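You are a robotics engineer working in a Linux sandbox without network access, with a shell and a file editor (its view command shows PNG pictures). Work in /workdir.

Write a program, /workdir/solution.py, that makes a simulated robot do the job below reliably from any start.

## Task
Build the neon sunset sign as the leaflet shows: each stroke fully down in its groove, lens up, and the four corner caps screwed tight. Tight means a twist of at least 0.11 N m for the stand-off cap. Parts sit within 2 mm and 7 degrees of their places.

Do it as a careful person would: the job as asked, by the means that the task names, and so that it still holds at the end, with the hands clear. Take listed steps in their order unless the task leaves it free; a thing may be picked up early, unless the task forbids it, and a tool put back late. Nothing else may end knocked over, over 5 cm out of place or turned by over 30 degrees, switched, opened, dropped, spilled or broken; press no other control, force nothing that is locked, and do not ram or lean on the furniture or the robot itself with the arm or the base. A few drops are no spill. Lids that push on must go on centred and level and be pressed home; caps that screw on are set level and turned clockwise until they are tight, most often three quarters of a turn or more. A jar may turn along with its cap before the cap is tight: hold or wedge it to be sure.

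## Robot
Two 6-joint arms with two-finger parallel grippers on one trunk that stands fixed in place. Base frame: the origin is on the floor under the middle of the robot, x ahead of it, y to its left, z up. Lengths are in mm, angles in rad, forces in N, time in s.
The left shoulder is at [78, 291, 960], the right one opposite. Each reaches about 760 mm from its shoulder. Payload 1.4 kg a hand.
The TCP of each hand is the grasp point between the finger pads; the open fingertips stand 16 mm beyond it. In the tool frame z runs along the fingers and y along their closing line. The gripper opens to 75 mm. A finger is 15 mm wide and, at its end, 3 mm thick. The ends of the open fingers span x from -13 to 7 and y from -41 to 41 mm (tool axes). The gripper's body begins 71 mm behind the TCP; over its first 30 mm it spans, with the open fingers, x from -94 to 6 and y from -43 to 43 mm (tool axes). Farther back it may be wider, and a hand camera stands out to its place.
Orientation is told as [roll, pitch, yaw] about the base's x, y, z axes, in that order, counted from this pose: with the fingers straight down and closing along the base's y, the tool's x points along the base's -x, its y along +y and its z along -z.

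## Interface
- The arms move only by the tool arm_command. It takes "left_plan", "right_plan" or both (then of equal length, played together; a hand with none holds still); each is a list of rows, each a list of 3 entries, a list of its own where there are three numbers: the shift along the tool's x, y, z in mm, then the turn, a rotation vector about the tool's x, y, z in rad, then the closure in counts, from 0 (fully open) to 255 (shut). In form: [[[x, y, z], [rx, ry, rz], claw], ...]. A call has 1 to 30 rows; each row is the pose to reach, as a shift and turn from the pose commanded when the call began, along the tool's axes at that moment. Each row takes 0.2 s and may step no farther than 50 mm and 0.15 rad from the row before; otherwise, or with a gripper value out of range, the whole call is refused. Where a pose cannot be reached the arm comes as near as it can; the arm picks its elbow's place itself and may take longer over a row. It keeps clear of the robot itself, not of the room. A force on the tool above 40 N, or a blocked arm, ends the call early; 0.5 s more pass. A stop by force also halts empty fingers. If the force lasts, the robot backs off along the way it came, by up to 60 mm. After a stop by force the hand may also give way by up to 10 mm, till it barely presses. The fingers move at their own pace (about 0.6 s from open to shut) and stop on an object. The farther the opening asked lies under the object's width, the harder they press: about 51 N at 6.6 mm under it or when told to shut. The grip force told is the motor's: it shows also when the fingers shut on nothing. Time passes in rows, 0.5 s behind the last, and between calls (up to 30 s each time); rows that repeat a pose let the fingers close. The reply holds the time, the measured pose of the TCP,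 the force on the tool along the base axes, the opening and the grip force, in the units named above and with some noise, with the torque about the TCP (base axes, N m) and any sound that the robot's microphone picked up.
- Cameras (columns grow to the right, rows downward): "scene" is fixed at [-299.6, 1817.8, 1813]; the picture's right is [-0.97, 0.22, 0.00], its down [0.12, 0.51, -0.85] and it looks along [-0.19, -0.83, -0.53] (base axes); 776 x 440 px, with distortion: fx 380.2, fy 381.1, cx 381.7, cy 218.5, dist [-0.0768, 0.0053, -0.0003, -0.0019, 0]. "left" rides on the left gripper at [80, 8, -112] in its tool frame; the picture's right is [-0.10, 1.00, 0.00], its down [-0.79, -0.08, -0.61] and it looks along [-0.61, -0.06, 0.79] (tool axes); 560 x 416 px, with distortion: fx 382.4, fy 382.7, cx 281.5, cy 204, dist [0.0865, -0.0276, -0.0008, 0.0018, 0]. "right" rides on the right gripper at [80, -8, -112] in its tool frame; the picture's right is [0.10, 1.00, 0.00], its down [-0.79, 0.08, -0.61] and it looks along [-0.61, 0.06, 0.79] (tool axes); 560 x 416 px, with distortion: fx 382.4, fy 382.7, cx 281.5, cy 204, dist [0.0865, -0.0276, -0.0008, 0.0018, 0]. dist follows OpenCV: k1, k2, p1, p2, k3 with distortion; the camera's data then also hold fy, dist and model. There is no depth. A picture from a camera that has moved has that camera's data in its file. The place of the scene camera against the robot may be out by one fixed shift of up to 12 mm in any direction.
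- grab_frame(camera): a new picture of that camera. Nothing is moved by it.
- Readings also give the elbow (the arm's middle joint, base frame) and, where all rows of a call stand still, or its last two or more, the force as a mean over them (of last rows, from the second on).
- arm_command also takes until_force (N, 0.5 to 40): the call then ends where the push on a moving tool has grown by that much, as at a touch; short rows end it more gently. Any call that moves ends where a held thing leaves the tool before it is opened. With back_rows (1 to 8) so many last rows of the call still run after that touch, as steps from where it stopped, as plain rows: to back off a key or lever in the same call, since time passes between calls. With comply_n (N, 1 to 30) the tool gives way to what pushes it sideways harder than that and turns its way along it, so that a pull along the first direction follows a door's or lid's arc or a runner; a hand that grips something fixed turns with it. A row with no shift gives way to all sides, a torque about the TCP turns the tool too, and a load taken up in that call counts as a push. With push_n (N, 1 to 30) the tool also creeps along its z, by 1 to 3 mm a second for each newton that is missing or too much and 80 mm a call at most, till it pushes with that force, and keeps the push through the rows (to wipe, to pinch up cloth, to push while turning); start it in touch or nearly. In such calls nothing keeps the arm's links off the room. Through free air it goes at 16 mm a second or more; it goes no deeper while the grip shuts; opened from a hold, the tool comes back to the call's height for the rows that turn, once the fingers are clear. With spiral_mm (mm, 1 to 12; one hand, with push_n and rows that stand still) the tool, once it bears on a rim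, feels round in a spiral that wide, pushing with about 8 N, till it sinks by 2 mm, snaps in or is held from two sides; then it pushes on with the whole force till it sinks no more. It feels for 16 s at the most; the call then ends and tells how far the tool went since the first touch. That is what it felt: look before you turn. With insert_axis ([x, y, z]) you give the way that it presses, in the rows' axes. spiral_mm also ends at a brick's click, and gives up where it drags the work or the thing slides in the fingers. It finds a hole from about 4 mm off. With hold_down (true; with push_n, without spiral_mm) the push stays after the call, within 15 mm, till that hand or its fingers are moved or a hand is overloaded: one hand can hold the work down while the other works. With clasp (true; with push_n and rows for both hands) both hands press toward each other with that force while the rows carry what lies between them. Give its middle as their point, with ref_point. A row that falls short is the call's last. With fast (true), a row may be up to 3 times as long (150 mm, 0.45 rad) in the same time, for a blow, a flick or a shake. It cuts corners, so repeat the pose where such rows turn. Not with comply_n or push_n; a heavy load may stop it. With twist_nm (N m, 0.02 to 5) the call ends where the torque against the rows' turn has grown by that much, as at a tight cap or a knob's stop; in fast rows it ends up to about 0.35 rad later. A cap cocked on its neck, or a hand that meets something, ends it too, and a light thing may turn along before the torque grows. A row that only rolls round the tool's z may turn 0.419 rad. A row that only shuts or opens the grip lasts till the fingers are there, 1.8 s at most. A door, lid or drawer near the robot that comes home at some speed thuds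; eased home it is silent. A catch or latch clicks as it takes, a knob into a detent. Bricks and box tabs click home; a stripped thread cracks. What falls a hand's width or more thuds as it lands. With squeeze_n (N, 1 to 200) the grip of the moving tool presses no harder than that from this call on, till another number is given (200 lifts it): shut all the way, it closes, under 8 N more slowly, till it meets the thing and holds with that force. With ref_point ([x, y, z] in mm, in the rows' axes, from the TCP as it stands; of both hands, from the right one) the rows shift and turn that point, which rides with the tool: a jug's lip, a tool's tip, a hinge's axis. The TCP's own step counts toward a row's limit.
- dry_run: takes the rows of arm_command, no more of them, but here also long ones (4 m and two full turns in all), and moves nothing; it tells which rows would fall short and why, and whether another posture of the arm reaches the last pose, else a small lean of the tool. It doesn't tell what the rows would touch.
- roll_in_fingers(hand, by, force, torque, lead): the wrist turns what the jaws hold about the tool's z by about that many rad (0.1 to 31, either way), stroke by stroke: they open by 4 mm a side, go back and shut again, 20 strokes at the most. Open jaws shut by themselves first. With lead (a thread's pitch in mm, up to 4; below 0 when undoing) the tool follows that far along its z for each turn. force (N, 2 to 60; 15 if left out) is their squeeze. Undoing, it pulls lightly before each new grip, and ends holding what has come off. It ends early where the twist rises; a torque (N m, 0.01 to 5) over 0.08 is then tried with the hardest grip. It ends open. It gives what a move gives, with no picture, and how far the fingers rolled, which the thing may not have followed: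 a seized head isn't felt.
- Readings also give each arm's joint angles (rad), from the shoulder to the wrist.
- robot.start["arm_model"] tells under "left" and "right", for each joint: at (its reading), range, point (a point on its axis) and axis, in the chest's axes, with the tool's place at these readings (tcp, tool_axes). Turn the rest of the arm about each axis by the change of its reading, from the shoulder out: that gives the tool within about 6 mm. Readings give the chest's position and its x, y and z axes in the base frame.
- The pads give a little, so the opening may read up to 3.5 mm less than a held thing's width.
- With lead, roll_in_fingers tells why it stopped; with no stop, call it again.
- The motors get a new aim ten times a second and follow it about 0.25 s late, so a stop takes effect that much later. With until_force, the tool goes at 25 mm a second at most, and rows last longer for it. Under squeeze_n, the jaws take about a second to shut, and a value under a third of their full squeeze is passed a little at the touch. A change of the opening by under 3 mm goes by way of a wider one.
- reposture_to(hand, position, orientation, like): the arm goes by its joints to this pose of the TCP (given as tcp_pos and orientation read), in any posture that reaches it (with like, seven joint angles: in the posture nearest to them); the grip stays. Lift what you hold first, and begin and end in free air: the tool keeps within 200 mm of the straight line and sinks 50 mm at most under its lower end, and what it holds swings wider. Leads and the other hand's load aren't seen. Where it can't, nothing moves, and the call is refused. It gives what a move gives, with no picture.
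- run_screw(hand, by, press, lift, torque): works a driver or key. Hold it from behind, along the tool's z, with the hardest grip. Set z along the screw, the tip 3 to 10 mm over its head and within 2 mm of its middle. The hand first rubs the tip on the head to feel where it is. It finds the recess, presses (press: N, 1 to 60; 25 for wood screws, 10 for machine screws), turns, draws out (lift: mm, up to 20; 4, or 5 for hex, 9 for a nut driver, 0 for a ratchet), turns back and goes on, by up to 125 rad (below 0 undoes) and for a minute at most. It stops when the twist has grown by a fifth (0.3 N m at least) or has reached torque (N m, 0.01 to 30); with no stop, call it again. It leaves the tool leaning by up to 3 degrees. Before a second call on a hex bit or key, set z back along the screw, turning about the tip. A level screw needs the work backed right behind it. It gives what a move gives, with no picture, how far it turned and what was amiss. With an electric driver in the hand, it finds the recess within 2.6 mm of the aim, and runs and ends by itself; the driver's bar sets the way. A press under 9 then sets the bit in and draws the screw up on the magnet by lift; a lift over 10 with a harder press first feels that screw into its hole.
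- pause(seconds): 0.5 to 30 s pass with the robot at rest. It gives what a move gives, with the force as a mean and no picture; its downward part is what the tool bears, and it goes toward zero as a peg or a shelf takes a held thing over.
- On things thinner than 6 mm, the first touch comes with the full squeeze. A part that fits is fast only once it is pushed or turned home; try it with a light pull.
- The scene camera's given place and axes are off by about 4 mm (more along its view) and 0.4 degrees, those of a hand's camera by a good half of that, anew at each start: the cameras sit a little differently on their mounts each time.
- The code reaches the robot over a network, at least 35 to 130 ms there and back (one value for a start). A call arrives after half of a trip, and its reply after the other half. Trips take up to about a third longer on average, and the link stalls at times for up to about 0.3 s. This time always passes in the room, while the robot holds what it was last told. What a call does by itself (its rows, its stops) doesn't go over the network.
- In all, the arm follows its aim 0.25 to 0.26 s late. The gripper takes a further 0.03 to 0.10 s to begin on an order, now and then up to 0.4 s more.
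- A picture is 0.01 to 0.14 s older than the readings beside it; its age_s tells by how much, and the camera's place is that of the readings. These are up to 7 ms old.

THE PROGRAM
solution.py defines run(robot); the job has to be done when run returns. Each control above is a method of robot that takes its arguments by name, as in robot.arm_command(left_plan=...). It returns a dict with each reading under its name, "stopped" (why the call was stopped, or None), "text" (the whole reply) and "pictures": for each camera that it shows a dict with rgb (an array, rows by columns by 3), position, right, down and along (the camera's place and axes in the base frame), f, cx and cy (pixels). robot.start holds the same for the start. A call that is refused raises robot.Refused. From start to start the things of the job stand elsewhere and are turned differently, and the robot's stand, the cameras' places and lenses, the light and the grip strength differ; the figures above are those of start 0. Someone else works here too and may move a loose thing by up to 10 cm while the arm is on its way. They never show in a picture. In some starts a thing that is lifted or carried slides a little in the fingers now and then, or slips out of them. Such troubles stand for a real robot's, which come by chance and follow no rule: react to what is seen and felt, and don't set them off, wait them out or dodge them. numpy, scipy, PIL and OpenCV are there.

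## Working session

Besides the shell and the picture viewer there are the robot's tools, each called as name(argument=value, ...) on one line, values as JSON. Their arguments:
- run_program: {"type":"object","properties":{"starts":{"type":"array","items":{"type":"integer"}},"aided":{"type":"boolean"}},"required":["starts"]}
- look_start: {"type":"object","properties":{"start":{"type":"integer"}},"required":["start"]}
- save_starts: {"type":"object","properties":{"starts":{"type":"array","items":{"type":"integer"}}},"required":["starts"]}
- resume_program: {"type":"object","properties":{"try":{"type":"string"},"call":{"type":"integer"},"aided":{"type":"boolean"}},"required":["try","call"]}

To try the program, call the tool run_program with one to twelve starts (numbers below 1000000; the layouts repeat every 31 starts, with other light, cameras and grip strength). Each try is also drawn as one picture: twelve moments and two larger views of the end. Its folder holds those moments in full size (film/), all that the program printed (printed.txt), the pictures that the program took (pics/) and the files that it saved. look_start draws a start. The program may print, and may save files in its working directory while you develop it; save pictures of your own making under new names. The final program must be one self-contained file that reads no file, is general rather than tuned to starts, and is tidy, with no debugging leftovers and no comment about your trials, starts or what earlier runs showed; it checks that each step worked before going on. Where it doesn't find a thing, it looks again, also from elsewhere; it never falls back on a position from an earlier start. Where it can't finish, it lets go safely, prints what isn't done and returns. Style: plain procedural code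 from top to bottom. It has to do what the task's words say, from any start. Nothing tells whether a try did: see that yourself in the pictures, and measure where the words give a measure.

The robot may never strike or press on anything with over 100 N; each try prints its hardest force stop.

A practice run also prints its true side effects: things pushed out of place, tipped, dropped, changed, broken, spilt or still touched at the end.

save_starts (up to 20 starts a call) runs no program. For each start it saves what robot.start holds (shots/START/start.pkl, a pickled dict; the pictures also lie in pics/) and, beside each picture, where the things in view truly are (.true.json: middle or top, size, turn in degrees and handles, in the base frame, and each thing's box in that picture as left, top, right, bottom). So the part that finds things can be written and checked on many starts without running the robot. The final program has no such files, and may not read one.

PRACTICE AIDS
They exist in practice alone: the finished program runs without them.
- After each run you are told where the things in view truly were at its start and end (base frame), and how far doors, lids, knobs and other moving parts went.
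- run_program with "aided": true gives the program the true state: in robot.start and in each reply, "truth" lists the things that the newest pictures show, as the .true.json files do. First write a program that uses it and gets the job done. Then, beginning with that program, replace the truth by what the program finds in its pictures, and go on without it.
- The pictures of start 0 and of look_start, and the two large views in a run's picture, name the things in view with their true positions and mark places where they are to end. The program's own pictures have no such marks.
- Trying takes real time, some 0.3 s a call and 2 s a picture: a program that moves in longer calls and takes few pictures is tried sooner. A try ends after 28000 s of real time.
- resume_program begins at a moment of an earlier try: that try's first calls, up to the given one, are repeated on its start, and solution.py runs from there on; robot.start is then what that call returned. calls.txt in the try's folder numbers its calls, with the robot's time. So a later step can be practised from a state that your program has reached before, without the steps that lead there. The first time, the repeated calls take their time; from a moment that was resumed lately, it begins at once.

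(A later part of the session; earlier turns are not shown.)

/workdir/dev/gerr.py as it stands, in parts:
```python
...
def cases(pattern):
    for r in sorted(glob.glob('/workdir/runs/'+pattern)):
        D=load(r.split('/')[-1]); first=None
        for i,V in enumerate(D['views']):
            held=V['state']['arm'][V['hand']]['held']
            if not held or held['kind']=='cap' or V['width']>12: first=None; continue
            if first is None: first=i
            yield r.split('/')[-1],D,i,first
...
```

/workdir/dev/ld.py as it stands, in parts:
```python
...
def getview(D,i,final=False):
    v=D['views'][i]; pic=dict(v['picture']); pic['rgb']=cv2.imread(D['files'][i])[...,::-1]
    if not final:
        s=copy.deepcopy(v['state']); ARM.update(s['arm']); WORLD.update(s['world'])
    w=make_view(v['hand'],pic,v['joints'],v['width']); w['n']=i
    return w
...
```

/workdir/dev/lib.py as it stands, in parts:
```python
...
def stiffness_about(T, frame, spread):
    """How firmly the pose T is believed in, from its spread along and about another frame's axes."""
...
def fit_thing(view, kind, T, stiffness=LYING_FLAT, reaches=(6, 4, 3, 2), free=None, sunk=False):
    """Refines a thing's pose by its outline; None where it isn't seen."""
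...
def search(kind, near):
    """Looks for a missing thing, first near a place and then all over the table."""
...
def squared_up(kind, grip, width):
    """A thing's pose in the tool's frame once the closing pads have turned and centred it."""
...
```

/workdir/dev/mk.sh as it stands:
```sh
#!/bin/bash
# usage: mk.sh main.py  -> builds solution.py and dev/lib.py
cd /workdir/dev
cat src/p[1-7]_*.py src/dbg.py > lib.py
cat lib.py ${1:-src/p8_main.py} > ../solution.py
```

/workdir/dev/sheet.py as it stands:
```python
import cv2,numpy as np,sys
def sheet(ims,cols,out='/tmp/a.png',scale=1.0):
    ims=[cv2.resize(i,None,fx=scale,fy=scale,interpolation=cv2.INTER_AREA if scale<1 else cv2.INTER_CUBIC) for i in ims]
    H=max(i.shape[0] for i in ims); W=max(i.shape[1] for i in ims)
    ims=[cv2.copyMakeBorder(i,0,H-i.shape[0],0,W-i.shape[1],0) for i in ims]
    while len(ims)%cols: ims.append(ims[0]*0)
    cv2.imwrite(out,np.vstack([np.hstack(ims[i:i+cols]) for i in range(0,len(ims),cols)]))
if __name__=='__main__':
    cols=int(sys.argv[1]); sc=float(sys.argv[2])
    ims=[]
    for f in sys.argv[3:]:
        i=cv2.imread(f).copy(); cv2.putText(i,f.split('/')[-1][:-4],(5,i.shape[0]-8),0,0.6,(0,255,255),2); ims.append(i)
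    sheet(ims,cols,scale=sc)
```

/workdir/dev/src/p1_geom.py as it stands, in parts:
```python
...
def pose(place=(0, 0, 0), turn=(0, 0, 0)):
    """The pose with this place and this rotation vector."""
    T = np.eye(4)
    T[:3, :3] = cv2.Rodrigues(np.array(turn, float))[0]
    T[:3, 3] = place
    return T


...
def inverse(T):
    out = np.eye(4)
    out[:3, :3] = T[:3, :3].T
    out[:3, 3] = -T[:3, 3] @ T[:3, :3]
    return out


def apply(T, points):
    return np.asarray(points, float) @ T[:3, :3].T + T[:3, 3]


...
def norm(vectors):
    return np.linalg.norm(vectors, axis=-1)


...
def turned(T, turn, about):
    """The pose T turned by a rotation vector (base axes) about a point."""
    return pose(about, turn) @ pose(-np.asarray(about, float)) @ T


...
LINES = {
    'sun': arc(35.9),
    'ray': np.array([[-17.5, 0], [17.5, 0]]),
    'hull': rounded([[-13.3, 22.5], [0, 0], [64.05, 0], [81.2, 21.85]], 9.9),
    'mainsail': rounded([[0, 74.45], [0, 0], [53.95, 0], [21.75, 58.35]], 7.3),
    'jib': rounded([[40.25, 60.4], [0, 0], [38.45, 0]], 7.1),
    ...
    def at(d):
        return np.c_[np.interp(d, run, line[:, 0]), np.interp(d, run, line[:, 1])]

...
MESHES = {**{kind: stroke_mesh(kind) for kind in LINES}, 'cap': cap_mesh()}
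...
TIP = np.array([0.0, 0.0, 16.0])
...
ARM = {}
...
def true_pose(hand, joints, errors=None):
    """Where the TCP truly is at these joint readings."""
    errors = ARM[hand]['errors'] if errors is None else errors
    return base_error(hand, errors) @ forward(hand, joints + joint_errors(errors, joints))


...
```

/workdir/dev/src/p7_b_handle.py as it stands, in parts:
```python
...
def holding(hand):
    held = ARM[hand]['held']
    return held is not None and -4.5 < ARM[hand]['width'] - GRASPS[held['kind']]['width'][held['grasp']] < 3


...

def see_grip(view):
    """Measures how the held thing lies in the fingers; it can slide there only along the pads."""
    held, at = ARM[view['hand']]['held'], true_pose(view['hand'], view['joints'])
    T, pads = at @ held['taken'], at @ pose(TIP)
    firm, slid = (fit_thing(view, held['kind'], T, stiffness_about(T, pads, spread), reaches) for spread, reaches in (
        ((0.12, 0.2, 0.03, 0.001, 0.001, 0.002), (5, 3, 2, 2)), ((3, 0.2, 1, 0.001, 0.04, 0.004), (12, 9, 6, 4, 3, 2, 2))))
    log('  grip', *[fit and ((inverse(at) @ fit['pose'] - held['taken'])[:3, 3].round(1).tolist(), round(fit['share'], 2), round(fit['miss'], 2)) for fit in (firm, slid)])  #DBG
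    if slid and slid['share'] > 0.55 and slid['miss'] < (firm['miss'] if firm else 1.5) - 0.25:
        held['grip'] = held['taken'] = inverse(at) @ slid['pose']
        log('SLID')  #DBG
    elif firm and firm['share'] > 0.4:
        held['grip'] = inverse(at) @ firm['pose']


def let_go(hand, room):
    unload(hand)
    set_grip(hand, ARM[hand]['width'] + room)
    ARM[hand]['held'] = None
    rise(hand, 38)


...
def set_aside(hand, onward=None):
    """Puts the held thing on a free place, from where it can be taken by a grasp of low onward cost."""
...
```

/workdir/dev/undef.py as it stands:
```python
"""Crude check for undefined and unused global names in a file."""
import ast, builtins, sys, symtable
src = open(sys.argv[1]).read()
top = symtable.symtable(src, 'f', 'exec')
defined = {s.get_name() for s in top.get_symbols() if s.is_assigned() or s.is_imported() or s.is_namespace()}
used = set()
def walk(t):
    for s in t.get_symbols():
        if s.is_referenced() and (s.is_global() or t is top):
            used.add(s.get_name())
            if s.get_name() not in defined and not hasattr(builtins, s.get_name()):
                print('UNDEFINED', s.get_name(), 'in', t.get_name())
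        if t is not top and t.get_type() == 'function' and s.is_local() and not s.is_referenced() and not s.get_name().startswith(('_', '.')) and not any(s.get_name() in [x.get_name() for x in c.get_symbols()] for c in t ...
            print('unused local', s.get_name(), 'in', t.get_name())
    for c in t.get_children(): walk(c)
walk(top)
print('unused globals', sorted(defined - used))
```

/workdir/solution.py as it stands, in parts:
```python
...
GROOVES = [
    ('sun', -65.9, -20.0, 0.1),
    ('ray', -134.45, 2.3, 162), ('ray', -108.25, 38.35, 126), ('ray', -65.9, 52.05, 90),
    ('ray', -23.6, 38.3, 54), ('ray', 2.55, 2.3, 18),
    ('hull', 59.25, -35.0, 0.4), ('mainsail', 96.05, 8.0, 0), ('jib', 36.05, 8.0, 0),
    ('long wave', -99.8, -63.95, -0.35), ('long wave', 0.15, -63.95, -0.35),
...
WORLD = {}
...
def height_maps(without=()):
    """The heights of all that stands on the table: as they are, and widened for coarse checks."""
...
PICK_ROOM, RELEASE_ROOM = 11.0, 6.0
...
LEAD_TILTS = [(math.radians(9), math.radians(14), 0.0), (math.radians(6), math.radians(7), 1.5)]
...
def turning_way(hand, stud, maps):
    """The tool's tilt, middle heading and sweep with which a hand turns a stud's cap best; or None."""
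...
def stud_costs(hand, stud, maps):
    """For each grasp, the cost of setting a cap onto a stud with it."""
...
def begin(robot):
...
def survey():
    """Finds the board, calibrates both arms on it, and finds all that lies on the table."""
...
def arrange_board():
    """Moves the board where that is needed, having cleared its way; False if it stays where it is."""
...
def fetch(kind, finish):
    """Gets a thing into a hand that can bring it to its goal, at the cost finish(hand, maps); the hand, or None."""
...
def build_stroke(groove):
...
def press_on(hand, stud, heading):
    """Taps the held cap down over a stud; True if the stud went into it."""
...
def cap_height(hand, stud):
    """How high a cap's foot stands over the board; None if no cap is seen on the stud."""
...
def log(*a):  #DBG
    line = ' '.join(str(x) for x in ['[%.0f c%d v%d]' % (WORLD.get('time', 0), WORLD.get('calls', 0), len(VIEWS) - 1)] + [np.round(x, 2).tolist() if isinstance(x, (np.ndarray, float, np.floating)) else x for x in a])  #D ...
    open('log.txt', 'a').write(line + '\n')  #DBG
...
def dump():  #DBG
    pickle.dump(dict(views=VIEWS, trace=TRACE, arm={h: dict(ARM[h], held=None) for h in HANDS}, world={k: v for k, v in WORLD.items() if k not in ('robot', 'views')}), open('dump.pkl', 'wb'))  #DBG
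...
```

```bash
cd /workdir/dev; cat ld.py gerr.py t.py x_main.py; ls ../runs | tr '\n' ' '
```

```text
import lib,glob,pickle,cv2,numpy as np,json,re,copy
from lib import *
from sheet import sheet
np.set_printoptions(linewidth=200,suppress=True)
lib.log=lambda *a: print(*[np.round(x, 2).tolist() if isinstance(x, (np.ndarray, float, np.floating)) else x for x in a])
def load(run):
    d=glob.glob(f'/workdir/runs/{run}')[0]
    D=pickle.load(open(d+'/dump.pkl','rb'))
    D['files']=[f for f in sorted(glob.glob(d+'/pics/*.png'),key=lambda f:int(f.split('/')[-1].split('_')[0])) if '/000_' not in f]
    ARM.clear(); ARM.update(copy.deepcopy(D['arm'])); WORLD.clear(); WORLD.update(copy.deepcopy(D['world'])); D['dir']=d
    return D
def getview(D,i,final=False):
    v=D['views'][i]; pic=dict(v['picture']); pic['rgb']=cv2.imread(D['files'][i])[...,::-1]
    if not final:
        s=copy.deepcopy(v['state']); ARM.update(s['arm']); WORLD.update(s['world'])
    w=make_view(v['hand'],pic,v['joints'],v['width']); w['n']=i
    return w
def bgr(view): return view['rgb'][...,::-1].copy()
def crop(view,c,r,z,gamma=1.0):
    M=np.array([[z,0,-z*(c[0]-r[0])],[0,z,-z*(c[1]-r[1])]],float)
    im=cv2.warpAffine(bgr(view),M,(int(2*r[0]*z),int(2*r[1]*z)),flags=cv2.INTER_CUBIC)
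    im=(255*(im/255.)**gamma).astype(np.uint8)
    return im,lambda p:(np.asarray(p)-np.array(c)+r)*z
def dots(im,P,col=(0,255,255),r=1):
    for p in np.reshape(P,(-1,2)):
        if abs(p).max()<5000: cv2.circle(im,(int(p[0]*8),int(p[1]*8)),int(r*8),col,-1,cv2.LINE_AA,3)
def draw(im,v,kind,T,f=lambda p:p,col=(0,255,255),r=1,sunk=False):
    rel=inverse(v['camera'])@T; p,d,a,b=(SUNK_CREASES if sunk else CREASES)[kind].transpose(1,0,2); s=inverse(rel)[:3,3]-p
    dots(im,f(to_pixels(v,apply(rel,p[((a*s).sum(1)>0)!=((b*s).sum(1)>0)]))),col,r)
KN={'neon sun':'sun','neon ray':'ray','neon hull':'hull','neon mainsail':'mainsail','neon jib':'jib','long neon wave':'long wave','short neon wave':'short wave','neon gull':'gull','stand-off cap':'cap'}
def truth(s):
    th={}
    for c in ['scene','left','right']:
        for t in json.load(open(f'/workdir/shots/{int(s)%31}/pics/000_{c}.true.json'))['things']: th[(t['name'],tuple(t['centre']))]=t
    return list(th.values())
def show(D,idx,cols=4,scale=0.85,zoom=None):
    ims=[]
    for i in idx:
        im=cv2.imread(D['files'][i])
        if zoom: im=cv2.resize(im[max(0,150-zoom*3//4):150+zoom*3//4,280-zoom:280+zoom],None,fx=280/zoom,fy=280/zoom,interpolation=cv2.INTER_CUBIC)
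        cv2.putText(im,'v%d'%i,(5,im.shape[0]-8),0,0.7,(0,255,255),2); ims.append(im)
    sheet(ims,cols,scale=scale)
from ld import *
import sys
lib.log=lambda *a:None
def jaw_aligned(kind, grip, tilt_axis=None):
    """grip: the stroke's pose in the tool's frame"""
    walls = stroke_walls[kind]
    for _ in range(2):
        pts = apply(grip, walls)
        back = np.interp(-pts[:,2], -FINGER[:,0], FINGER[:,2])
        on = (pts[:,2] < 16) & (pts[:,0] < 5.7) & (pts[:,0] > back) & (np.abs(pts[:,1]) < 12)
        if on.sum() < 4: return grip
        mid = pts[on].mean(0); up = grip[:3,2]
        angles = np.radians(np.arange(-15, 15.1, 0.25))
        ys = np.array([apply(turned(np.eye(4), a*up, mid), pts[on])[:,1] for a in angles])
        k = np.argmin(np.ptp(ys, axis=1))
        grip = shifted(turned(grip, angles[k]*up, mid), (0, -(ys[k].max()+ys[k].min())/2, 0))
    return grip
stroke_walls={}
for kind in LINES:
    L=line_length(kind); p,t=along_line(kind,np.linspace(.5,L-.5,int(L*2))); a=t[:,::-1]*[-1,1]
    stroke_walls[kind]=np.array([[*(q+s*4*n),z] for q,n in zip(p,a) for s in (1,-1) for z in (4,6,8,10,11)])
def cases(pattern):
    for r in sorted(glob.glob('/workdir/runs/'+pattern)):
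        D=load(r.split('/')[-1]); first=None
        for i,V in enumerate(D['views']):
            held=V['state']['arm'][V['hand']]['held']
            if not held or held['kind']=='cap' or V['width']>12: first=None; continue
            if first is None: first=i
            yield r.split('/')[-1],D,i,first
def truth_grip(D,i):
    v=getview(D,i); h=v['hand']; held=ARM[h]['held']; T=held_pose(h); tr=D['views'][i]['truth']
    if not tr or T[2,3]<775: return None
    b=[t for t in tr if 'board' in t['name']]; th=[t for t in tr if KN.get(t['name'])==held['kind'] and t['centre'][2]>780]
    if not b or not th or not see_board(v,T[:3,3],held_pixels(v)): return None
    B=flat_pose(*b[0]['centre'][:2],770,math.radians(b[0]['yaw'])); M=WORLD['board']@inverse(B)
    return apply(M,th[0]['centre']), math.radians(th[0]['yaw'])+yaw_of(M), true_pose(h,v['joints'])
def err(grip,tg,kind):
    c,yaw,at=tg; T=at@grip; d=wrap(yaw_of(T)-yaw)
    if kind in REVERSIBLE: d=wrap(2*d)/2
    return np.r_[at[:3,:3].T@((apply(T,[0,0,7.5])-c)*[1,1,0]),math.degrees(d)][[0,1,3]]
if __name__=='__main__':
  rows={}
  for name,D,i,first in cases('01[67]_*'):
    if i!=first+1: continue
    tg=truth_grip(D,i)
    if tg is None: continue
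    v0=getview(D,first); held=copy.deepcopy(ARM[v0['hand']]['held']); kind=held['kind']; g0=held['grip']; at=true_pose(v0['hand'],v0['joints'])
    f=fit_thing(v0,kind,at@g0,np.diag(1/np.square((3,3,.03,.001,.001,.08))),(7,5,3,2,2)); g1=inverse(at)@f['pose'] if f else g0
    ga=jaw_aligned(kind,g0)
    rows.setdefault(kind,[]).append(np.r_[err(g0,tg,kind),err(g1,tg,kind),err(ga,tg,kind),f['share'] if f else 0,v0['width']])
  for k,r in rows.items():
    r=np.array(r); print(k,len(r),'rms pre/seen/aligned',np.sqrt((r**2).mean(0))[:9].round(1).reshape(3,3).tolist(), 'mean',r.mean(0)[:9].round(1).reshape(3,3).tolist())
    if k in('gull','ray'): print(r.round(1)[:16])
from gerr import *
import random
L=[]; lib.log=lambda *a:L.append(a)
random.seed(1); res={}
for name,D,i,first in cases('01[67]_*'):
    if i>first+1: continue
    v0=getview(D,first); h=v0['hand']; g0=ARM[h]['held']['grip'].copy(); kind=ARM[h]['held']['kind']
    v=getview(D,i); held=ARM[h]['held']; g=squared_up(kind,g0,8)
    for tag,P in (('none',np.eye(4)),('z3',None),('pitch8',0)):
        if tag=='z3': gg=g@pose((0,0,3))
        elif tag=='pitch8': gg=turned(g,(0,random.choice((-1,1))*math.radians(8),0),TIP)
        else: gg=g
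        held['taken']=held['grip']=gg; L.clear(); see_grip(v)
        e=norm(apply(held['grip'],MESHES[kind][:,0])-apply(g,MESHES[kind][:,0])).max()
        res.setdefault((kind,tag),[]).append((any(a[0]=='SLID' for a in L),e,norm(apply(gg,MESHES[kind][:,0])-apply(g,MESHES[kind][:,0])).max()))
for k in LINES: print(k,len(res[k,'none']),*[(t,'slid %.2f err %.1f max %.1f (was %.1f)'%(np.mean(res[k,t],0)[0],np.median(res[k,t],0)[1],np.max(res[k,t],0)[1],np.mean(res[k,t],0)[2])) for t in ('none','z3','pitch8')])

def work(robot):
    begin(robot)
    survey()
    for groove in (1, 6, 14):
        log('GROOVE', groove, GROOVES[groove][0])
        build_stroke(groove)
        if WORLD['time'] > 260: break

def run(robot):
    try:
        work(robot)
    finally:
        dump()
002_start1 004_start0 005_start0 006_start0 007_start0 008_start0 009_start1 009_start11 009_start12 009_start17 009_start19 009_start25 010_start1 010_start11 010_start12 010_start17 010_start19 010_start24 011_start24 011_start25 011_start3 012_start0 012_start1 013_start0 013_start24 013_start25 013_start3 014_start0 014_start24 014_start25 014_start9 015_start0 015_start24 015_start25 015_start9 016_start0 016_start2 016_start4 016_start5 016_start6 016_start7 017_start0 017_start2 017_start4 
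```

```bash
cd /workdir/dev; ./mk.sh; cat > t.py <<'E'
from gerr import *
import random
random.seed(1); res={}
for name,D,i,first in cases('01[67]_*'):
    if i>first+1: continue
    v0=getview(D,first); h=v0['hand']; g0=ARM[h]['held']['grip'].copy(); kind=ARM[h]['held']['kind']
    v=getview(D,i); held=ARM[h]['held']; g=squared_up(kind,g0,8); at=true_pose(h,v['joints']); pads=at@pose(TIP)
    for tag in ('none','z3','pitch8','x3'):
        if tag=='z3': gg=g@pose((0,0,3))
        elif tag=='x3': gg=pose((3*random.choice((-1,1)),0,0))@g
        elif tag=='pitch8': gg=turned(g,(0,random.choice((-1,1))*math.radians(8),0),TIP)
        else: gg=g
        T=at@gg
        fits=[fit_thing(v,kind,T,stiffness_about(T,pads,s),r) for s,r in (((0.12,0.2,0.03,0.001,0.001,0.002),(5,3,2,2)),((1,0.2,0.3,0.001,0.02,0.002),(12,9,6,4,3,2,2)))]
        E=lambda G: norm(apply(G,MESHES[kind][:,0])-apply(g,MESHES[kind][:,0])).max()
        res.setdefault((kind,tag),[]).append([E(gg)]+[x for f in fits for x in ((f['miss'],f['share'],E(inverse(at)@f['pose'])) if f else (1.5,0,E(gg)))])
for k in LINES:
    print(k,len(res[k,'none']))
    for t in ('none','z3','pitch8','x3'):
        r=np.array(res[k,t]); print('   ',t,'was %.1f'%r[:,0].mean(),'firm miss',np.percentile(r[:,1],[10,50,90]).round(2),'err',np.percentile(r[:,3],[50,90]).round(1),'| loose miss',np.percentile(r[:,4],[10,50,90]).round(2),'err',np.percentile(r[:,6],[50,90]).round(1))
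E
time python3 t.py
```

```text
sun 20
    none was 0.0 firm miss [0.88 1.11 1.4 ] err [0.3 0.7] | loose miss [0.68 0.78 0.91] err [1.2 2.5]
    z3 was 3.0 firm miss [0.98 1.24 1.46] err [3. 3.] | loose miss [0.65 0.81 0.98] err [3.1 3.7]
    pitch8 was 5.6 firm miss [1.23 1.34 1.49] err [5.5 5.9] | loose miss [0.75 0.91 1.06] err [2.9 5.7]
    x3 was 3.0 firm miss [1.22 1.4  1.45] err [3.  3.1] | loose miss [0.66 0.79 0.95] err [1.3 2.9]
ray 64
    none was 0.0 firm miss [0.37 0.54 0.82] err [0.1 0.3] | loose miss [0.27 0.37 0.57] err [0.4 0.6]
    z3 was 3.0 firm miss [0.72 0.85 1.5 ] err [3. 3.] | loose miss [0.28 0.41 0.73] err [3.1 3.4]
    pitch8 was 2.6 firm miss [0.43 0.78 1.08] err [2.6 3. ] | loose miss [0.33 0.42 0.71] err [3.  3.8]
    x3 was 3.0 firm miss [0.91 1.08 1.5 ] err [3. 3.] | loose miss [0.32 0.42 0.63] err [0.5 0.9]
hull 30
    none was 0.0 firm miss [0.53 0.71 1.09] err [0.4 0.6] | loose miss [0.38 0.6  0.82] err [0.8 1.5]
    z3 was 3.0 firm miss [0.82 1.14 1.44] err [3. 3.] | loose miss [0.47 0.64 0.86] err [3.6 4.6]
    pitch8 was 6.8 firm miss [1.05 1.25 1.5 ] err [6.9 7.2] | loose miss [0.65 0.82 1.1 ] err [4.7 6.2]
    x3 was 3.0 firm miss [1.09 1.33 1.47] err [3. 3.] | loose miss [0.39 0.61 0.85] err [0.9 1.6]
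mainsail 26
    none was 0.0 firm miss [0.92 1.16 1.31] err [0.3 0.5] | loose miss [0.77 0.99 1.12] err [1.1 2.2]
    z3 was 3.0 firm miss [1.17 1.35 1.48] err [3. 3.] | loose miss [0.76 0.9  1.12] err [3.  3.7]
    pitch8 was 6.2 firm miss [1.18 1.36 1.45] err [6.5 7.8] | loose miss [0.87 1.08 1.24] err [4.  6.6]
    x3 was 3.0 firm miss [1.29 1.42 1.46] err [3.  3.1] | loose miss [0.76 0.99 1.19] err [1.2 2.6]
jib 14
    none was 0.0 firm miss [0.49 0.74 0.89] err [0.1 0.2] | loose miss [0.39 0.63 0.74] err [0.5 1.1]
    z3 was 3.0 firm miss [0.98 1.16 1.27] err [3. 3.] | loose miss [0.42 0.55 0.71] err [3.2 3.5]
    pitch8 was 5.4 firm miss [0.91 1.06 1.23] err [6.1 6.2] | loose miss [0.76 0.91 1.04] err [4.9 5.5]
    x3 was 3.0 firm miss [1.15 1.34 1.38] err [3. 3.] | loose miss [0.39 0.59 0.78] err [0.7 1.4]
long wave 46
    none was 0.0 firm miss [0.57 0.91 1.23] err [0.2 0.5] | loose miss [0.4  0.75 0.94] err [0.8 1.5]
    z3 was 3.0 firm miss [0.98 1.23 1.38] err [3. 3.] | loose miss [0.44 0.8  1.02] err [3.4 3.7]
    pitch8 was 5.9 firm miss [1.07 1.25 1.42] err [5.6 5.8] | loose miss [0.62 0.93 1.2 ] err [5.2 6.3]
    x3 was 3.0 firm miss [1.18 1.35 1.5 ] err [3. 3.] | loose miss [0.43 0.77 1.  ] err [1.1 1.9]
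short wave 26
    none was 0.0 firm miss [0.38 0.56 1.07] err [0.1 0.3] | loose miss [0.33 0.53 0.69] err [0.5 1.1]
    z3 was 3.0 firm miss [0.62 1.12 1.21] err [3. 3.] | loose miss [0.34 0.48 0.71] err [3.3 3.4]
    pitch8 was 4.0 firm miss [0.92 1.11 1.25] err [4.  4.2] | loose miss [0.51 0.77 0.91] err [4. 5.]
    x3 was 3.0 firm miss [1.18 1.37 1.46] err [3. 3.] | loose miss [0.34 0.51 0.7 ] err [0.7 1.5]
gull 46
    none was 0.0 firm miss [0.7  1.13 1.47] err [0.1 0.3] | loose miss [0.52 0.95 1.25] err [0.6 1.2]
    z3 was 3.0 firm miss [1.07 1.29 1.5 ] err [3. 3.] | loose miss [0.68 0.89 1.23] err [2.9 3.2]
    pitch8 was 2.8 firm miss [1.   1.25 1.5 ] err [2.7 3.5] | loose miss [0.75 1.03 1.38] err [3.2 4. ]
    x3 was 3.0 firm miss [1.15 1.33 1.5 ] err [3. 3.] | loose miss [0.55 0.94 1.38] err [1.  2.5]
real	0m21.492s
user	0m21.447s
sys	0m0.151s
```

```bash
cd /workdir/dev; python3 - <<'E'
import re
p='src/p7_b_handle.py'; s=open(p).read()
a=s.index('def see_grip'); b=s.index('def let_go')
s=s[:a]+'''def see_grip(view):
    """Measures how the held thing lies in the fingers; it can slide there only along the pads."""
    held, at = ARM[view['hand']]['held'], true_pose(view['hand'], view['joints'])
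    T, pads, mesh = at @ held['taken'], at @ pose(TIP), MESHES[held['kind']]
    firm, slid = (fit_thing(view, held['kind'], T, stiffness_about(T, pads, spread), reaches) for spread, reaches in (
        ((0.2, 0.2, 0.03, 0.001, 0.001, 0.002), (5, 3, 2, 2)), ((1, 0.2, 0.3, 0.001, 0.02, 0.002), (12, 9, 6, 4, 3, 2, 2))))
    log('  grip', *[fit and ((inverse(at) @ fit['pose'] - held['taken'])[:3, 3].round(1).tolist(), round(float(fit['share']), 2), round(float(fit['miss']), 2)) for fit in (firm, slid)])  #DBG
    if (slid and slid['miss'] < min(firm['miss'] - 0.35 if firm else 1.0, 1.0)
            and norm(apply(slid['pose'], mesh) - apply(T, mesh)).mean() > 2.2):
        held['grip'] = held['taken'] = inverse(at) @ slid['pose']
        log('SLID')  #DBG
    elif firm and firm['share'] > 0.4:
        held['grip'] = inverse(at) @ firm['pose']


'''+s[b:]
open(p,'w').write(s)
E
cat > t.py <<'E'
from gerr import *
import random
L=[]; lib.log=lambda *a:L.append(a)
random.seed(1); res={}
for name,D,i,first in cases('01[67]_*'):
    if i>first+1: continue
    v0=getview(D,first); h=v0['hand']; g0=ARM[h]['held']['grip'].copy(); kind=ARM[h]['held']['kind']
    v=getview(D,i); held=ARM[h]['held']; g=squared_up(kind,g0,8)
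    for tag in ('none','x3'):
        gg=pose((3*random.choice((-1,1)),0,0))@g if tag=='x3' else g
        held['taken']=held['grip']=gg; L.clear(); see_grip(v)
        e=norm(apply(held['grip'],MESHES[kind][:,0])-apply(g,MESHES[kind][:,0])).max()
        res.setdefault((kind,tag),[]).append((any(a[0]=='SLID' for a in L),e))
for k in LINES: print(k,len(res[k,'none']),*[(t,'slid %.2f err %.1f max %.1f'%(np.mean(res[k,t],0)[0],np.median(res[k,t],0)[1],np.max(res[k,t],0)[1])) for t in ('none','x3')])
E
cat > x_main.py <<'E'

def work(robot):
    import random
    begin(robot)
    survey()
    for groove in (0, 1, 2, 6, 9, 14):
        roll = random.choice((0, 8, 14, 14))
        LEAD_TILTS[0] = (math.radians(9), math.radians(roll), 0.0)
        log('GROOVE', groove, GROOVES[groove][0])
        build_stroke(groove)
        if WORLD['time'] > 450: break
    arrange_board()
    for stud in range(2):
        if WORLD['time'] > 700: break
        log('STUD', stud)
        hand = fetch('cap', lambda hand, maps: stud_costs(hand, stud, maps))
        if hand:
            way = turning_way(hand, stud, height_maps())
            if way and press_on(hand, stud, way['middle']):
                let_go(hand, RELEASE_ROOM + 3)
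                cap_height(hand, stud)
                WORLD['capped'].add(stud)
            elif holding(hand):
                set_aside(hand)

def run(robot):
    try:
        work(robot)
    finally:
        dump()
E
./mk.sh x_main.py; python3 t.py; python3 undef.py ../solution.py
```

```text
sun 20 ('none', 'slid 0.10 err 0.4 max 4.5') ('x3', 'slid 0.75 err 1.7 max 3.0')
ray 64 ('none', 'slid 0.00 err 0.2 max 0.5') ('x3', 'slid 0.88 err 0.5 max 3.0')
hull 30 ('none', 'slid 0.00 err 0.5 max 1.5') ('x3', 'slid 0.60 err 1.0 max 3.0')
mainsail 26 ('none', 'slid 0.04 err 0.0 max 2.7') ('x3', 'slid 0.35 err 3.0 max 3.0')
jib 14 ('none', 'slid 0.00 err 0.2 max 0.3') ('x3', 'slid 1.00 err 0.7 max 1.7')
long wave 46 ('none', 'slid 0.02 err 0.2 max 2.9') ('x3', 'slid 0.76 err 0.9 max 3.0')
short wave 26 ('none', 'slid 0.00 err 0.2 max 0.4') ('x3', 'slid 0.81 err 0.6 max 3.0')
gull 46 ('none', 'slid 0.00 err 0.0 max 0.6') ('x3', 'slid 0.43 err 3.0 max 3.0')
unused local angles in cap_mesh
unused local width in finger_points
unused local side in finger_points
unused local z in finger_points
unused local thick in finger_points
unused local normals in edge_jacobian
unused local base in edge_jacobian
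unused local k in genexpr
unused local a in hue_table
unused local b in hue_table
unused local outward in stroke_creases
unused local corner in stroke_creases
unused local face in stroke_creases
unused local information in fit_thing
unused local view in fallen_fit
unused local T in fallen_fit
unused local stiffness in fallen_fit
unused local line in flat_guesses
unused local count in patches
unused local place in lambda
unused local height in rise
unused local start in settle
unused local spacing in box_points
unused local thick in sections
unused local back in travel
unused local lift in travel
unused local rest in leads_of
unused local yaws in free_places
unused local kind in plan_for
unused local maps in plan_for
unused local kind in known
unused local thing in forget
unused local wanted in take_in
unused local goal in put_down
unused local lag in put_down
unused local kind in any_grasp
unused local grasps in set_aside
unused local maps in move_away
unused local maps in stand_up
unused local outward in raking_ways
unused local lag in rake
unused local lag in pull_board
unused local finish in fetch
unused local N in press_in
unused local push in press_in
unused local along in press_in
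unused local wag in press_in
unused local step in press_in
unused local x in press_in
unused local wider in press_in
unused local finish in give_back
unused local maps in give_back
unused local step in press_on
unused local plans in trace
unused globals ['SUNK_PROFILE', '_', 'build_cap', 'camera_mount', 'grasp_table', 'leads_of', 'off_seat', 'run', 'stroke_creases', 'time']
```

run_program(starts=[17,28,12,23], aided=true)

```text
start 17: the program ran to its end; ended at 625 s after 409 calls; force stops 0; side effects: none; picture: runs/018_start17/film.png
truly, at the start (base frame, mm): grooved backboard middle [524.0, -52.0, 760.0], turned 94.0 degrees; neon sun middle [755.0, 267.0, 748.0], turned 8.0 degrees; neon ray middle [401.0, 346.0, 748.0], turned -23.0 degrees; neon ray middle [302.0, 166.0, 748.0], turned 0.0 degrees; neon ray middle [427.0, -449.0, 748.0], turned -32.0 degrees; neon ray middle [277.0, -266.0, 748.0], turned 2.0 degrees; neon ray middle [767.0, -402.0, 748.0], turned 107.0 degrees; neon hull middle [691.0, -410.0, 748.0], turned -148.0 degrees; neon mainsail middle [511.0, 214.0, 748.0], turned 100.0 degrees; neon jib middle [540.0, -333.0, 748.0], turned -161.0 degrees; long neon wave middle [303.0, 296.0, 748.0], turned 100.0 degrees; long neon wave middle [393.0, -314.0, 748.0], turned 46.0 degrees; long neon wave middle [483.0, 345.0, 748.0], turned 178.0 degrees; short neon wave middle [339.0, -232.0, 748.0], turned -60.0 degrees; short neon wave middle [752.0, 180.0, 748.0], turned -146.0 degrees; neon gull middle [317.0, -423.0, 748.0], turned 31.0 degrees
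truly, at the end (base frame, mm): grooved backboard middle [425.0, -50.0, 760.0], turned 92.0 degrees; neon ray middle [429.0, -185.0, 774.0], turned 74.0 degrees; neon ray middle [767.0, -402.0, 748.0], turned 107.0 degrees; neon hull middle [446.0, 44.0, 774.0], turned 92.0 degrees; neon mainsail middle [511.0, 214.0, 748.0], turned 100.0 degrees; neon jib middle [540.0, -333.0, 748.0], turned -161.0 degrees; long neon wave middle [493.0, -148.0, 774.0], turned 93.0 degrees; long neon wave middle [483.0, 345.0, 748.0], turned 178.0 degrees; short neon wave middle [375.0, -442.0, 748.0], turned -41.0 degrees; short neon wave middle [752.0, 180.0, 748.0], turned -146.0 degrees; stand-off cap middle [451.0, -323.0, 747.0], turned -164.0 degrees; stand-off cap middle [522.0, 107.0, 782.0], turned 122.0 degrees; stand-off cap middle [534.0, -199.0, 782.0], turned -89.0 degrees; leaflet middle [824.0, -82.0, 873.0], turned -88.0 degrees

start 28: the program ran to its end; ended at 688 s after 447 calls; force stops 0; side effects: none; picture: runs/018_start28/film.png
truly, at the start (base frame, mm): grooved backboard middle [530.0, 40.0, 760.0], turned -90.0 degrees; neon sun middle [710.0, 409.0, 748.0], turned 9.0 degrees; neon ray middle [336.0, 373.0, 748.0], turned 107.0 degrees; neon ray middle [343.0, 271.0, 748.0], turned 141.0 degrees; neon ray middle [751.0, -169.0, 748.0], turned -96.0 degrees; neon ray middle [444.0, -238.0, 748.0], turned 6.0 degrees; neon ray middle [684.0, 60.0, 748.0], turned -84.0 degrees; neon hull middle [712.0, -261.0, 748.0], turned -119.0 degrees; neon mainsail middle [620.0, 271.0, 748.0], turned -57.0 degrees; neon jib middle [582.0, -188.0, 748.0], turned -20.0 degrees; long neon wave middle [530.0, 381.0, 748.0], turned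 -167.0 degrees; long neon wave middle [368.0, -192.0, 748.0], turned 4.0 degrees; long neon wave middle [479.0, 286.0, 748.0], turned -145.0 degrees; short neon wave middle [404.0, -344.0, 748.0], turned 48.0 degrees; short neon wave middle [549.0, 448.0, 748.0], turned 157.0 degrees; neon gull middle [525.0, -283.0, 748.0], turned 92.0 degrees
truly, at the end (base frame, mm): grooved backboard middle [431.0, 27.0, 760.0], turned -88.0 degrees; neon sun middle [428.0, 92.0, 774.0], turned -89.0 degrees; neon ray middle [465.0, 136.0, 774.0], turned -142.0 degrees; neon ray middle [428.0, 161.0, 774.0], turned 74.0 degrees; neon ray middle [751.0, -169.0, 748.0], turned -96.0 degrees; neon ray middle [444.0, -238.0, 748.0], turned 6.0 degrees; neon ray middle [684.0, 60.0, 748.0], turned -84.0 degrees; neon hull middle [410.0, -67.0, 774.0], turned -88.0 degrees; neon mainsail middle [620.0, 271.0, 748.0], turned -57.0 degrees; neon jib middle [499.0, -347.0, 748.0], turned -81.0 degrees; long neon wave middle [530.0, 381.0, 748.0], turned -167.0 degrees; long neon wave middle [368.0, -192.0, 748.0], turned 4.0 degrees; long neon wave middle [363.0, 124.0, 774.0], turned 92.0 degrees; short neon wave middle [404.0, -344.0, 748.0], turned 48.0 degrees; short neon wave middle [549.0, 448.0, 748.0], turned 157.0 degrees; neon gull middle [525.0, -283.0, 748.0], turned 92.0 degrees

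start 12: the program ran to its end; ended at 931 s after 505 calls; force stops 0; side effects: none; picture: runs/018_start12/film.png
truly, at the start (base frame, mm): grooved backboard middle [590.0, -66.0, 760.0], turned -92.0 degrees; neon sun middle [471.0, 408.0, 748.0], turned -9.0 degrees; neon ray middle [395.0, 261.0, 748.0], turned 15.0 degrees; neon ray middle [485.0, -440.0, 748.0], turned 142.0 degrees; neon ray middle [616.0, -278.0, 748.0], turned -83.0 degrees; neon ray middle [758.0, -145.0, 748.0], turned -156.0 degrees; neon hull middle [545.0, -308.0, 748.0], turned 126.0 degrees; neon mainsail middle [773.0, 195.0, 748.0], turned 35.0 degrees; neon jib middle [419.0, -289.0, 748.0], turned 81.0 degrees; long neon wave middle [392.0, 130.0, 748.0], turned 111.0 degrees; long neon wave middle [514.0, -396.0, 748.0], turned 0.0 degrees; long neon wave middle [486.0, 271.0, 748.0], turned -6.0 degrees; short neon wave middle [416.0, -473.0, 748.0], turned -177.0 degrees; short neon wave middle [661.0, 337.0, 748.0], turned 144.0 degrees; neon gull middle [443.0, -377.0, 748.0], turned -100.0 degrees; neon gull middle [486.0, 196.0, 748.0], turned 41.0 degrees
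truly, at the end (base frame, mm): grooved backboard middle [473.0, -23.0, 760.0], turned -91.0 degrees; neon sun middle [474.0, 42.0, 774.0], turned -92.0 degrees; neon ray middle [479.0, 111.0, 774.0], turned 70.0 degrees; neon ray middle [513.0, 86.0, 775.0], turned -145.0 degrees; neon ray middle [616.0, -278.0, 748.0], turned -83.0 degrees; neon ray middle [758.0, -145.0, 748.0], turned -156.0 degrees; neon hull middle [545.0, -308.0, 748.0], turned 126.0 degrees; neon mainsail middle [773.0, 195.0, 748.0], turned 35.0 degrees; neon jib middle [419.0, -289.0, 748.0], turned 81.0 degrees; long neon wave middle [514.0, -396.0, 748.0], turned 0.0 degrees; short neon wave middle [416.0, -473.0, 748.0], turned -177.0 degrees; neon gull middle [443.0, -377.0, 748.0], turned -100.0 degrees; stand-off cap middle [487.0, -326.0, 747.0], turned 49.0 degrees; stand-off cap middle [382.0, -385.0, 747.0], turned 117.0 degrees; stand-off cap middle [617.0, -378.0, 747.0], turned -3.0 degrees

start 23: the program ran to its end; ended at 397 s after 241 calls; force stops 0; side effects: none; picture: runs/018_start23/film.png
truly, at the start (base frame, mm): grooved backboard middle [428.0, -93.0, 760.0], turned -94.0 degrees; neon sun middle [345.0, 173.0, 748.0], turned 2.0 degrees; neon ray middle [263.0, 61.0, 748.0], turned -7.0 degrees; neon ray middle [312.0, -493.0, 748.0], turned 91.0 degrees; neon ray middle [637.0, -410.0, 748.0], turned -97.0 degrees; neon ray middle [473.0, -403.0, 748.0], turned -66.0 degrees; neon hull middle [389.0, -370.0, 748.0], turned 107.0 degrees; neon mainsail middle [546.0, 158.0, 748.0], turned -134.0 degrees; neon jib middle [527.0, -367.0, 748.0], turned 11.0 degrees; long neon wave middle [426.0, 152.0, 748.0], turned 86.0 degrees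; long neon wave middle [729.0, -457.0, 748.0], turned -107.0 degrees; long neon wave middle [650.0, 311.0, 748.0], turned -49.0 degrees; short neon wave middle [273.0, -418.0, 748.0], turned 156.0 degrees; short neon wave middle [439.0, 339.0, 748.0], turned 117.0 degrees; neon gull middle [505.0, -467.0, 748.0], turned -51.0 degrees; stand-off cap middle [468.0, -327.0, 747.0], turned -74.0 degrees
truly, at the end (base frame, mm): grooved backboard middle [430.0, -93.0, 760.0], turned -94.0 degrees; neon sun middle [434.0, -27.0, 774.0], turned -93.0 degrees; neon ray middle [234.0, -449.0, 744.0], turned 112.0 degrees; neon ray middle [637.0, -410.0, 748.0], turned -97.0 degrees; neon ray middle [441.0, 41.0, 774.0], turned 68.0 degrees; neon hull middle [399.0, -184.0, 774.0], turned -93.0 degrees; neon mainsail middle [546.0, 158.0, 748.0], turned -134.0 degrees; long neon wave middle [372.0, 11.0, 774.0], turned 86.0 degrees; long neon wave middle [729.0, -457.0, 748.0], turned -107.0 degrees; short neon wave middle [273.0, -418.0, 748.0], turned 156.0 degrees; neon gull middle [505.0, -467.0, 748.0], turned -51.0 degrees; neon gull middle [525.0, 13.0, 774.0], turned -86.0 degrees; stand-off cap middle [317.0, -239.0, 782.0], turned -109.0 degrees; stand-off cap middle [266.0, -169.0, 747.0], turned 78.0 degrees; stand-off cap middle [256.0, -297.0, 747.0], turned -12.0 degrees; folded teal t-shirt middle [422.0, 547.0, 771.0], turned -89.0 degrees
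```

```bash
cd /workdir/dev; cat > ins.py <<'E'
import sys,glob,re,json
for f in sorted(glob.glob('/workdir/runs/%s/log.txt'%sys.argv[1])):
    print('==',f.split('/')[-2]); out=''
    for l in open(f):
        m=re.match(r'\[(\d+) c\d+ v(-?\d+)\]\s+(.*)',l)
        if not m: continue
        t,v,s=m.groups()
        if s.startswith('GROOVE'): print(out); out='%4s %s:'%(t,s[7:])
        elif s.startswith('STUD'): print(out); out='%4s %s:'%(t,s)
        elif s.startswith('WAY'): w=s.split(); out+=' W(%s,%s,p%s,r%s,c%s)'%tuple(w[2:7])
        elif s.startswith('I tap'): p=json.loads(re.search(r'\[.*?\]',s).group()); out+=' t%.1f'%p[2]
        elif s.startswith('I final'): p=json.loads(re.search(r'\[.*?\]',s).group()); out+=' F%.1f'%p[2]
        elif s.startswith('C tap'): p=json.loads(re.search(r'\[.*?\]',s).group()); out+=' t%.1f'%p[2]
        elif s.startswith('C final'): p=json.loads(re.search(r'\[.*?\]',s).group()); out+=' F%.1f'%p[2]
        elif s.startswith('offset'): out+=' off%s'%s.split()[2]
        elif s.startswith('cap height'): out+=' h'+(re.search(r'\(np.float64\((.*?)\)|None',s).group(1) or 'None')
        elif s.startswith('PLAN'): out+=' P' if s.rstrip().endswith(("'')",)) else ' P(stage)' if 'None' not in s else ' P(None)'
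        elif re.match(r'NOT|FAILED|SLID|DROPPED|SEARCH|PULL|AWAY|RAKE|STAND|REFUSED|TURNING',s): out+=' '+'_'.join(s.split()[:2 if s.startswith('NOT') else 1])+'@v'+v
        elif s.startswith('STOPPED') and 'twist' not in s and 'torque' not in s: out+=' STOP(%s)@v%s'%(s[8:30],v)
    print(out, 'end',t)
E
python3 ins.py '018_*'
```

```text
== 018_start12

  98 0 sun: P W(-92,-1,p9,r8,c0.5) t-3.0 F-3.2 off1.14
 134 1 ray: P W(180,1,p9,r14,c0.72) t-2.9 F-5.1 off0.66
 165 2 ray: P(stage) P W(180,1,p9,r8,c0.76) t-2.4 t-3.1 F-4.2 offinf off2.03 off9.47 NOT_SEATED@v54 SEARCH@v57 SEARCH@v75 P(stage) SEARCH@v79 P(stage) SEARCH@v82 P(stage) SEARCH@v86 P(stage) SEARCH@v90 SEARCH@v107 P(stage) SEARCH@v112 P(stage) SEARCH@v116 P(stage) SEARCH@v120 P(stage) SEARCH@v124 SEARCH@v141 P(stage) SEARCH@v145 P(stage) SEARCH@v149 AWAY@v166 AWAY@v170 AWAY@v174 PULL@v178 PULL@v180 PULL@v182 end 931
== 018_start17

  94 0 sun: P(stage) P W(-92,-1,p9,r14,c0.99) t-4.9 F-4.6 off0.69
 165 1 ray: P W(0,1,p9,r0,c0.74) t-4.3 F-3.8 off0.83
 197 2 ray: P P W(0,1,p9,r0,c1.36) t-5.7 F-5.6 off0.47
 244 6 hull: P(stage) P W(52,-1,p9,r8,c0.69) STOP(stopped in row 7 (left)@v57 DROPPED@v57 SEARCH@v57 P W(52,-1,p9,r8,c0.69) t-4.3 F-5.1 off1.12
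 317 9 long wave: P W(-20,1,p9,r14,c0.86) t-4.9 F-6.6 offinf off4.41 NOT_SEATED@v69 P(stage) P W(-20,1,p9,r14,c1.23) t-3.6 F-5.1 off1.75 off1.42
 405 14 gull: P W(143,1,p9,r14,c0.57) t-3.8 F-5.2 off0.6 AWAY@v86 AWAY@v90 AWAY@v94 AWAY@v98 AWAY@v102 PULL@v106 PULL@v108
 577 STUD 0: P t5.7 F5.6 h3.9
 601 STUD 1: P t4.3 F3.5 h4.0 end 625
== 018_start23

  96 0 sun: P W(-92,-1,p9,r14,c1.08) t-5.3 F-5.8 off0.67
 133 1 ray: P W(0,1,p9,r14,c0.75) t-4.7 F-5.6 off0.48
 172 2 ray: P P STAND@v43 P RAKE@v46 STOP(None)@v48 SEARCH@v50 STAND@v54
 242 6 hull: P W(121,1,p9,r8,c1.39) t-5.7 F-5.5 off0.68
 278 9 long wave: P W(-20,1,p9,r14,c1.23) t-5.4 F-5.2 off1.03
 312 14 gull: P W(37,-1,p9,r14,c0.61) t-6.0 F-7.4 off0.6
 353 STUD 0: P t4.5 F4.8 h3.8 h3.7
 377 STUD 1: P t4.0 F3.1 h3.5 end 397
== 018_start28

  93 0 sun: P P SEARCH@v31 P(stage) P P W(-92,-1,p9,r0,c0.46) t-1.7 t-1.1 t-3.8 F-4.4 off1.26
 167 1 ray: P W(180,-1,p9,r14,c0.76) t-4.0 F-5.2 off3.22 off2.1 off2.82 NOT_SEATED@v50 P(stage) P W(180,-1,p9,r14,c0.77) t-4.8 F-5.5 off0.37
 279 2 ray: P W(0,1,p9,r0,c0.73) t-4.6 F-3.7 off0.66
 312 6 hull: P(stage) P W(52,-1,p9,r14,c1.39) t-4.5 F-5.7 off0.49
 369 9 long wave: P W(160,1,p9,r14,c1.22) t-5.0 F-5.9 off0.58
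 406 14 gull: P(stage) P P(stage) P W(37,-1,p9,r14,c0.67) t-5.0 F-3.2 F-3.6 off5.02 off4.57 NOT_SEATED@v98 P(stage) P W(37,-1,p9,r14,c0.68) t-5.2 F-4.3 off0.76 AWAY@v111 AWAY@v115 AWAY@v119 PULL@v123 PULL@v125
 644 STUD 0: P t5.0 F4.8 h4.2
 664 STUD 1: P t4.1 F3.8 h4.3 end 688
```

```bash
cd /workdir/runs; sed -n '/GROOVE 2/,/v79\]/p' 018_start12/log.txt | grep -v settle | cut -c1-230 | head -70
```

```text
[165 c102 v39] GROOVE 2 ray
[165 c102 v39] PLAN ray ('right', 4.4, [504.0, -434.0, 740.0], 'tilt', 8, 'skew', 0, [388.0, -56.0])
[173 c105 v40]   refit ray [-0.33, 0.67, -0.16] 0.68 47 0.94 0.32
[175 c107 v41]   refit ray [0.14, -0.1, -0.14] 0.31 41 0.82 0.48
[183 c113 v41] closed 7.0 54.0 level 739.7 miss [-0.7, -0.03, 0.07]
[183 c114 v42]   grip ([-0.2, 0.0, -0.0], 0.8, 0.56) ([-0.5, 0.1, -0.0], 1.0, 0.25)
[188 c116 v43]   grip ([-0.2, 0.0, -0.0], 0.6, 0.7) ([-0.7, 0.1, -0.0], 0.85, 0.37)
[190 c117 v43] DOWN ray [-1.58, -2.35, -0.74]
[193 c120 v43] PLAN ray ('left', 3.9, [386.0, -58.0, 740.0], 'tilt', 50, 'skew', 0, '')
[203 c123 v44]   refit ray [1.53, -0.43, 0.52] -0.42 32 0.67 0.62
[204 c125 v45]   refit ray [-0.57, -0.34, -1.44] -6.44 29 0.63 0.79
[211 c130 v45] closed 33.1 54.3 level 739.09 miss [0.15, -2.26, 0.94]
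[211 c131 v46]   grip ([-0.2, 0.0, -0.0], 0.21, 1.25) ([-0.3, -0.0, -0.0], 0.25, 1.19)
[211 c131 v46] WAY 2 180 1 9 8 0.76 {'N': 2.5, 'push': 2.5, 'along': 2.8, 'light': 1.0, 'yaw': 1.5, 'stir': 2.0}
[215 c133 v47]   grip ([-0.1, -0.0, -0.0], 0.25, 1.24) ([-0.4, -0.0, -0.0], 0.29, 1.22)
[215 c133 v47]   board [0.26, -2.93, 0.5] [-0.11, -0.04, 0.1] 65 0.38
[218 c135 v48]   locate (614, 0.9, [604.2, -56.8, 770.2], -91.3, 0.1) [([591.0, -66.0], -92.0)]
[220 c137 v49]   grip ([-0.1, 0.0, -0.0], 0.29, 1.2) ([-2.1, 0.0, -0.1], 0.42, 0.99)
[220 c137 v49]   board [0.82, -1.96, 0.4] [-0.14, -0.02, -0.05] 73 0.43
[223 c139 v50]   locate (616, 0.91, [604.4, -56.2, 770.1], -91.2, 0.1) [([591.0, -66.0], -92.0)]
[226 c141 v51]   grip ([-0.1, 0.0, -0.0], 0.21, 1.19) ([-0.3, -0.0, -0.0], 0.29, 1.15)
[226 c141 v51]   board [0.57, -3.16, -0.12] [-0.03, 0.0, 0.27] 60 0.38
[226 c141 v51]   joints [0.26, 1.11, 1.12, 0.09, 0.9, -0.35]
[228 c142 v51]   I near [-3.81, -0.82, 5.15] [-8.28, 9.03, -0.32]
[230 c143 v51]   I tap [-3.93, 0.98, -2.38] [-7.92, 9.26, -0.34]
[232 c145 v51]   I near [-4.28, -1.19, -0.38] [-7.97, 8.87, -0.25]
[235 c146 v51]   I tap [-3.16, -0.96, -3.14] [-7.57, 9.45, 0.44]
[237 c147 v51]   I along [6.96, 0.79, -1.16] [-7.55, 8.21, 1.22]
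[241 c148 v51]   I level [22.41, 7.7, -0.24] [0.09, -1.96, 2.67]
[244 c149 v51]   I final [-1.62, -0.24, -4.16] [0.59, 0.97, 0.35]
[250 c154 v52]   board [-0.36, -1.28, 0.55] [-0.06, -0.02, -0.16] 370 0.87
[250 c154 v52]   offset 2 inf (10, 0.25) ('neon ray', [632.0, 43.0, 775.0], -146.0, 41, [767.0, 783.0])
[253 c156 v53]   board [0.99, 1.48, -0.2] [-0.12, 0.09, 0.3] 233 0.92
[253 c156 v53]   offset 2 2.03 (20, 0.59) ('neon ray', [632.0, 43.0, 775.0], -146.0, 41, [767.0, 783.0])
[262 c159 v54]   board [-1.35, 0.03, -0.9] [0.14, -0.02, -0.17] 234 0.87
[262 c159 v54]   offset 2 9.47 (24, 0.62) ('neon ray', [632.0, 43.0, 775.0], -146.0, 41, [767.0, 783.0])
[262 c159 v54] NOT SEATED 2
[270 c162 v55]   take_in ray [('ray', [676.0, 150.0, 740.0], 0.94)]
[274 c164 v56]   take_in ray [('ray', [677.0, 152.0, 740.0], 0.95), ('fallen ray', [647.0, 129.0, 770.0], 0.48)]
[278 c166 v57]   fallen None [None, None] ('neon ray', [668.0, 140.0, 748.0], -65.0, 0, [740.0, 755.0])
[278 c166 v57]   take_in ray [('ray', [677.0, 153.0, 740.0], 0.91)]
[278 c166 v57] SEARCH ray [647.48, 129.42, 770.0]
[280 c168 v58]   take_in ray [('ray', [677.0, 151.0, 740.0], 0.95), ('fallen ray', [642.0, 56.0, 770.0], 0.26)]
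[284 c170 v59]   take_in ray [('fallen ray', [679.0, 153.0, 740.0], 0.91), ('ray', [642.0, 55.0, 770.0], 0.33)]
[292 c173 v60]   take_in ray []
[301 c176 v61]   take_in ray [('ray', [677.0, 151.0, 740.0], 0.92)]
[309 c179 v62]   locate (748, 0.93, [603.7, -56.9, 769.8], -91.4, 0.1) [([590.0, -66.0], -92.0)]
[316 c182 v63]   take_in ray [('ray', [677.0, 150.0, 740.0], 0.92), ('ray', [637.0, 55.0, 770.0], 0.3)]
[319 c184 v64]   take_in ray [('ray', [677.0, 153.0, 740.0], 0.92), ('fallen ray', [644.0, 56.0, 770.0], 0.31)]
[321 c186 v65]   take_in ray [('ray', [677.0, 150.0, 740.0], 0.89), ('fallen ray', [645.0, 52.0, 770.0], 0.3)]
[324 c188 v66]   take_in ray []
[326 c190 v67]   take_in ray [('ray', [677.0, 150.0, 740.0], 0.91)]
[329 c192 v68]   take_in ray []
[331 c194 v69]   take_in ray []
[334 c196 v70]   take_in ray []
[340 c199 v71]   take_in ray [('ray', [634.0, -268.0, 740.0], 0.88)]
[342 c201 v72]   take_in ray [('ray', [633.0, -269.0, 740.0], 0.9), ('ray', [771.0, -134.0, 740.0], 0.56)]
[345 c203 v73]   take_in ray []
[348 c205 v74]   take_in ray [('fallen ray', [634.0, -269.0, 740.0], 0.67), ('ray', [777.0, -132.0, 740.0], 0.66), ('fallen ray', [644.0, 53.0, 770.0], 0.59)]
[355 c208 v75]   fallen 1.01 [np.float64(1.1721480765356658), np.float64(1.1869710726511666)] ('neon ray', [632.0, 43.0, 775.0], -146.0, 41, [767.0, 783.0])
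[355 c208 v75]   take_in ray [('ray', [676.0, 151.0, 740.0], 0.95)]
[355 c208 v75] SEARCH ray [644.24, 52.51, 770.0]
[357 c210 v76]   take_in ray [('ray', [677.0, 150.0, 740.0], 0.96)]
[360 c212 v77]   take_in ray [('ray', [678.0, 152.0, 740.0], 0.92), ('ray', [645.0, 54.0, 770.0], 0.31)]
[369 c215 v78]   take_in ray [('ray', [636.0, 50.0, 770.0], 0.45)]
[369 c215 v78] PLAN ray ('right', 6.4, [636.0, 50.0, 770.0], 'tilt', 46, 'skew', 0, [412.0, 16.0])
[372 c217 v79]   refit ray [2.24, -1.22, -0.06] -8.29 18 0.36 1.06
```

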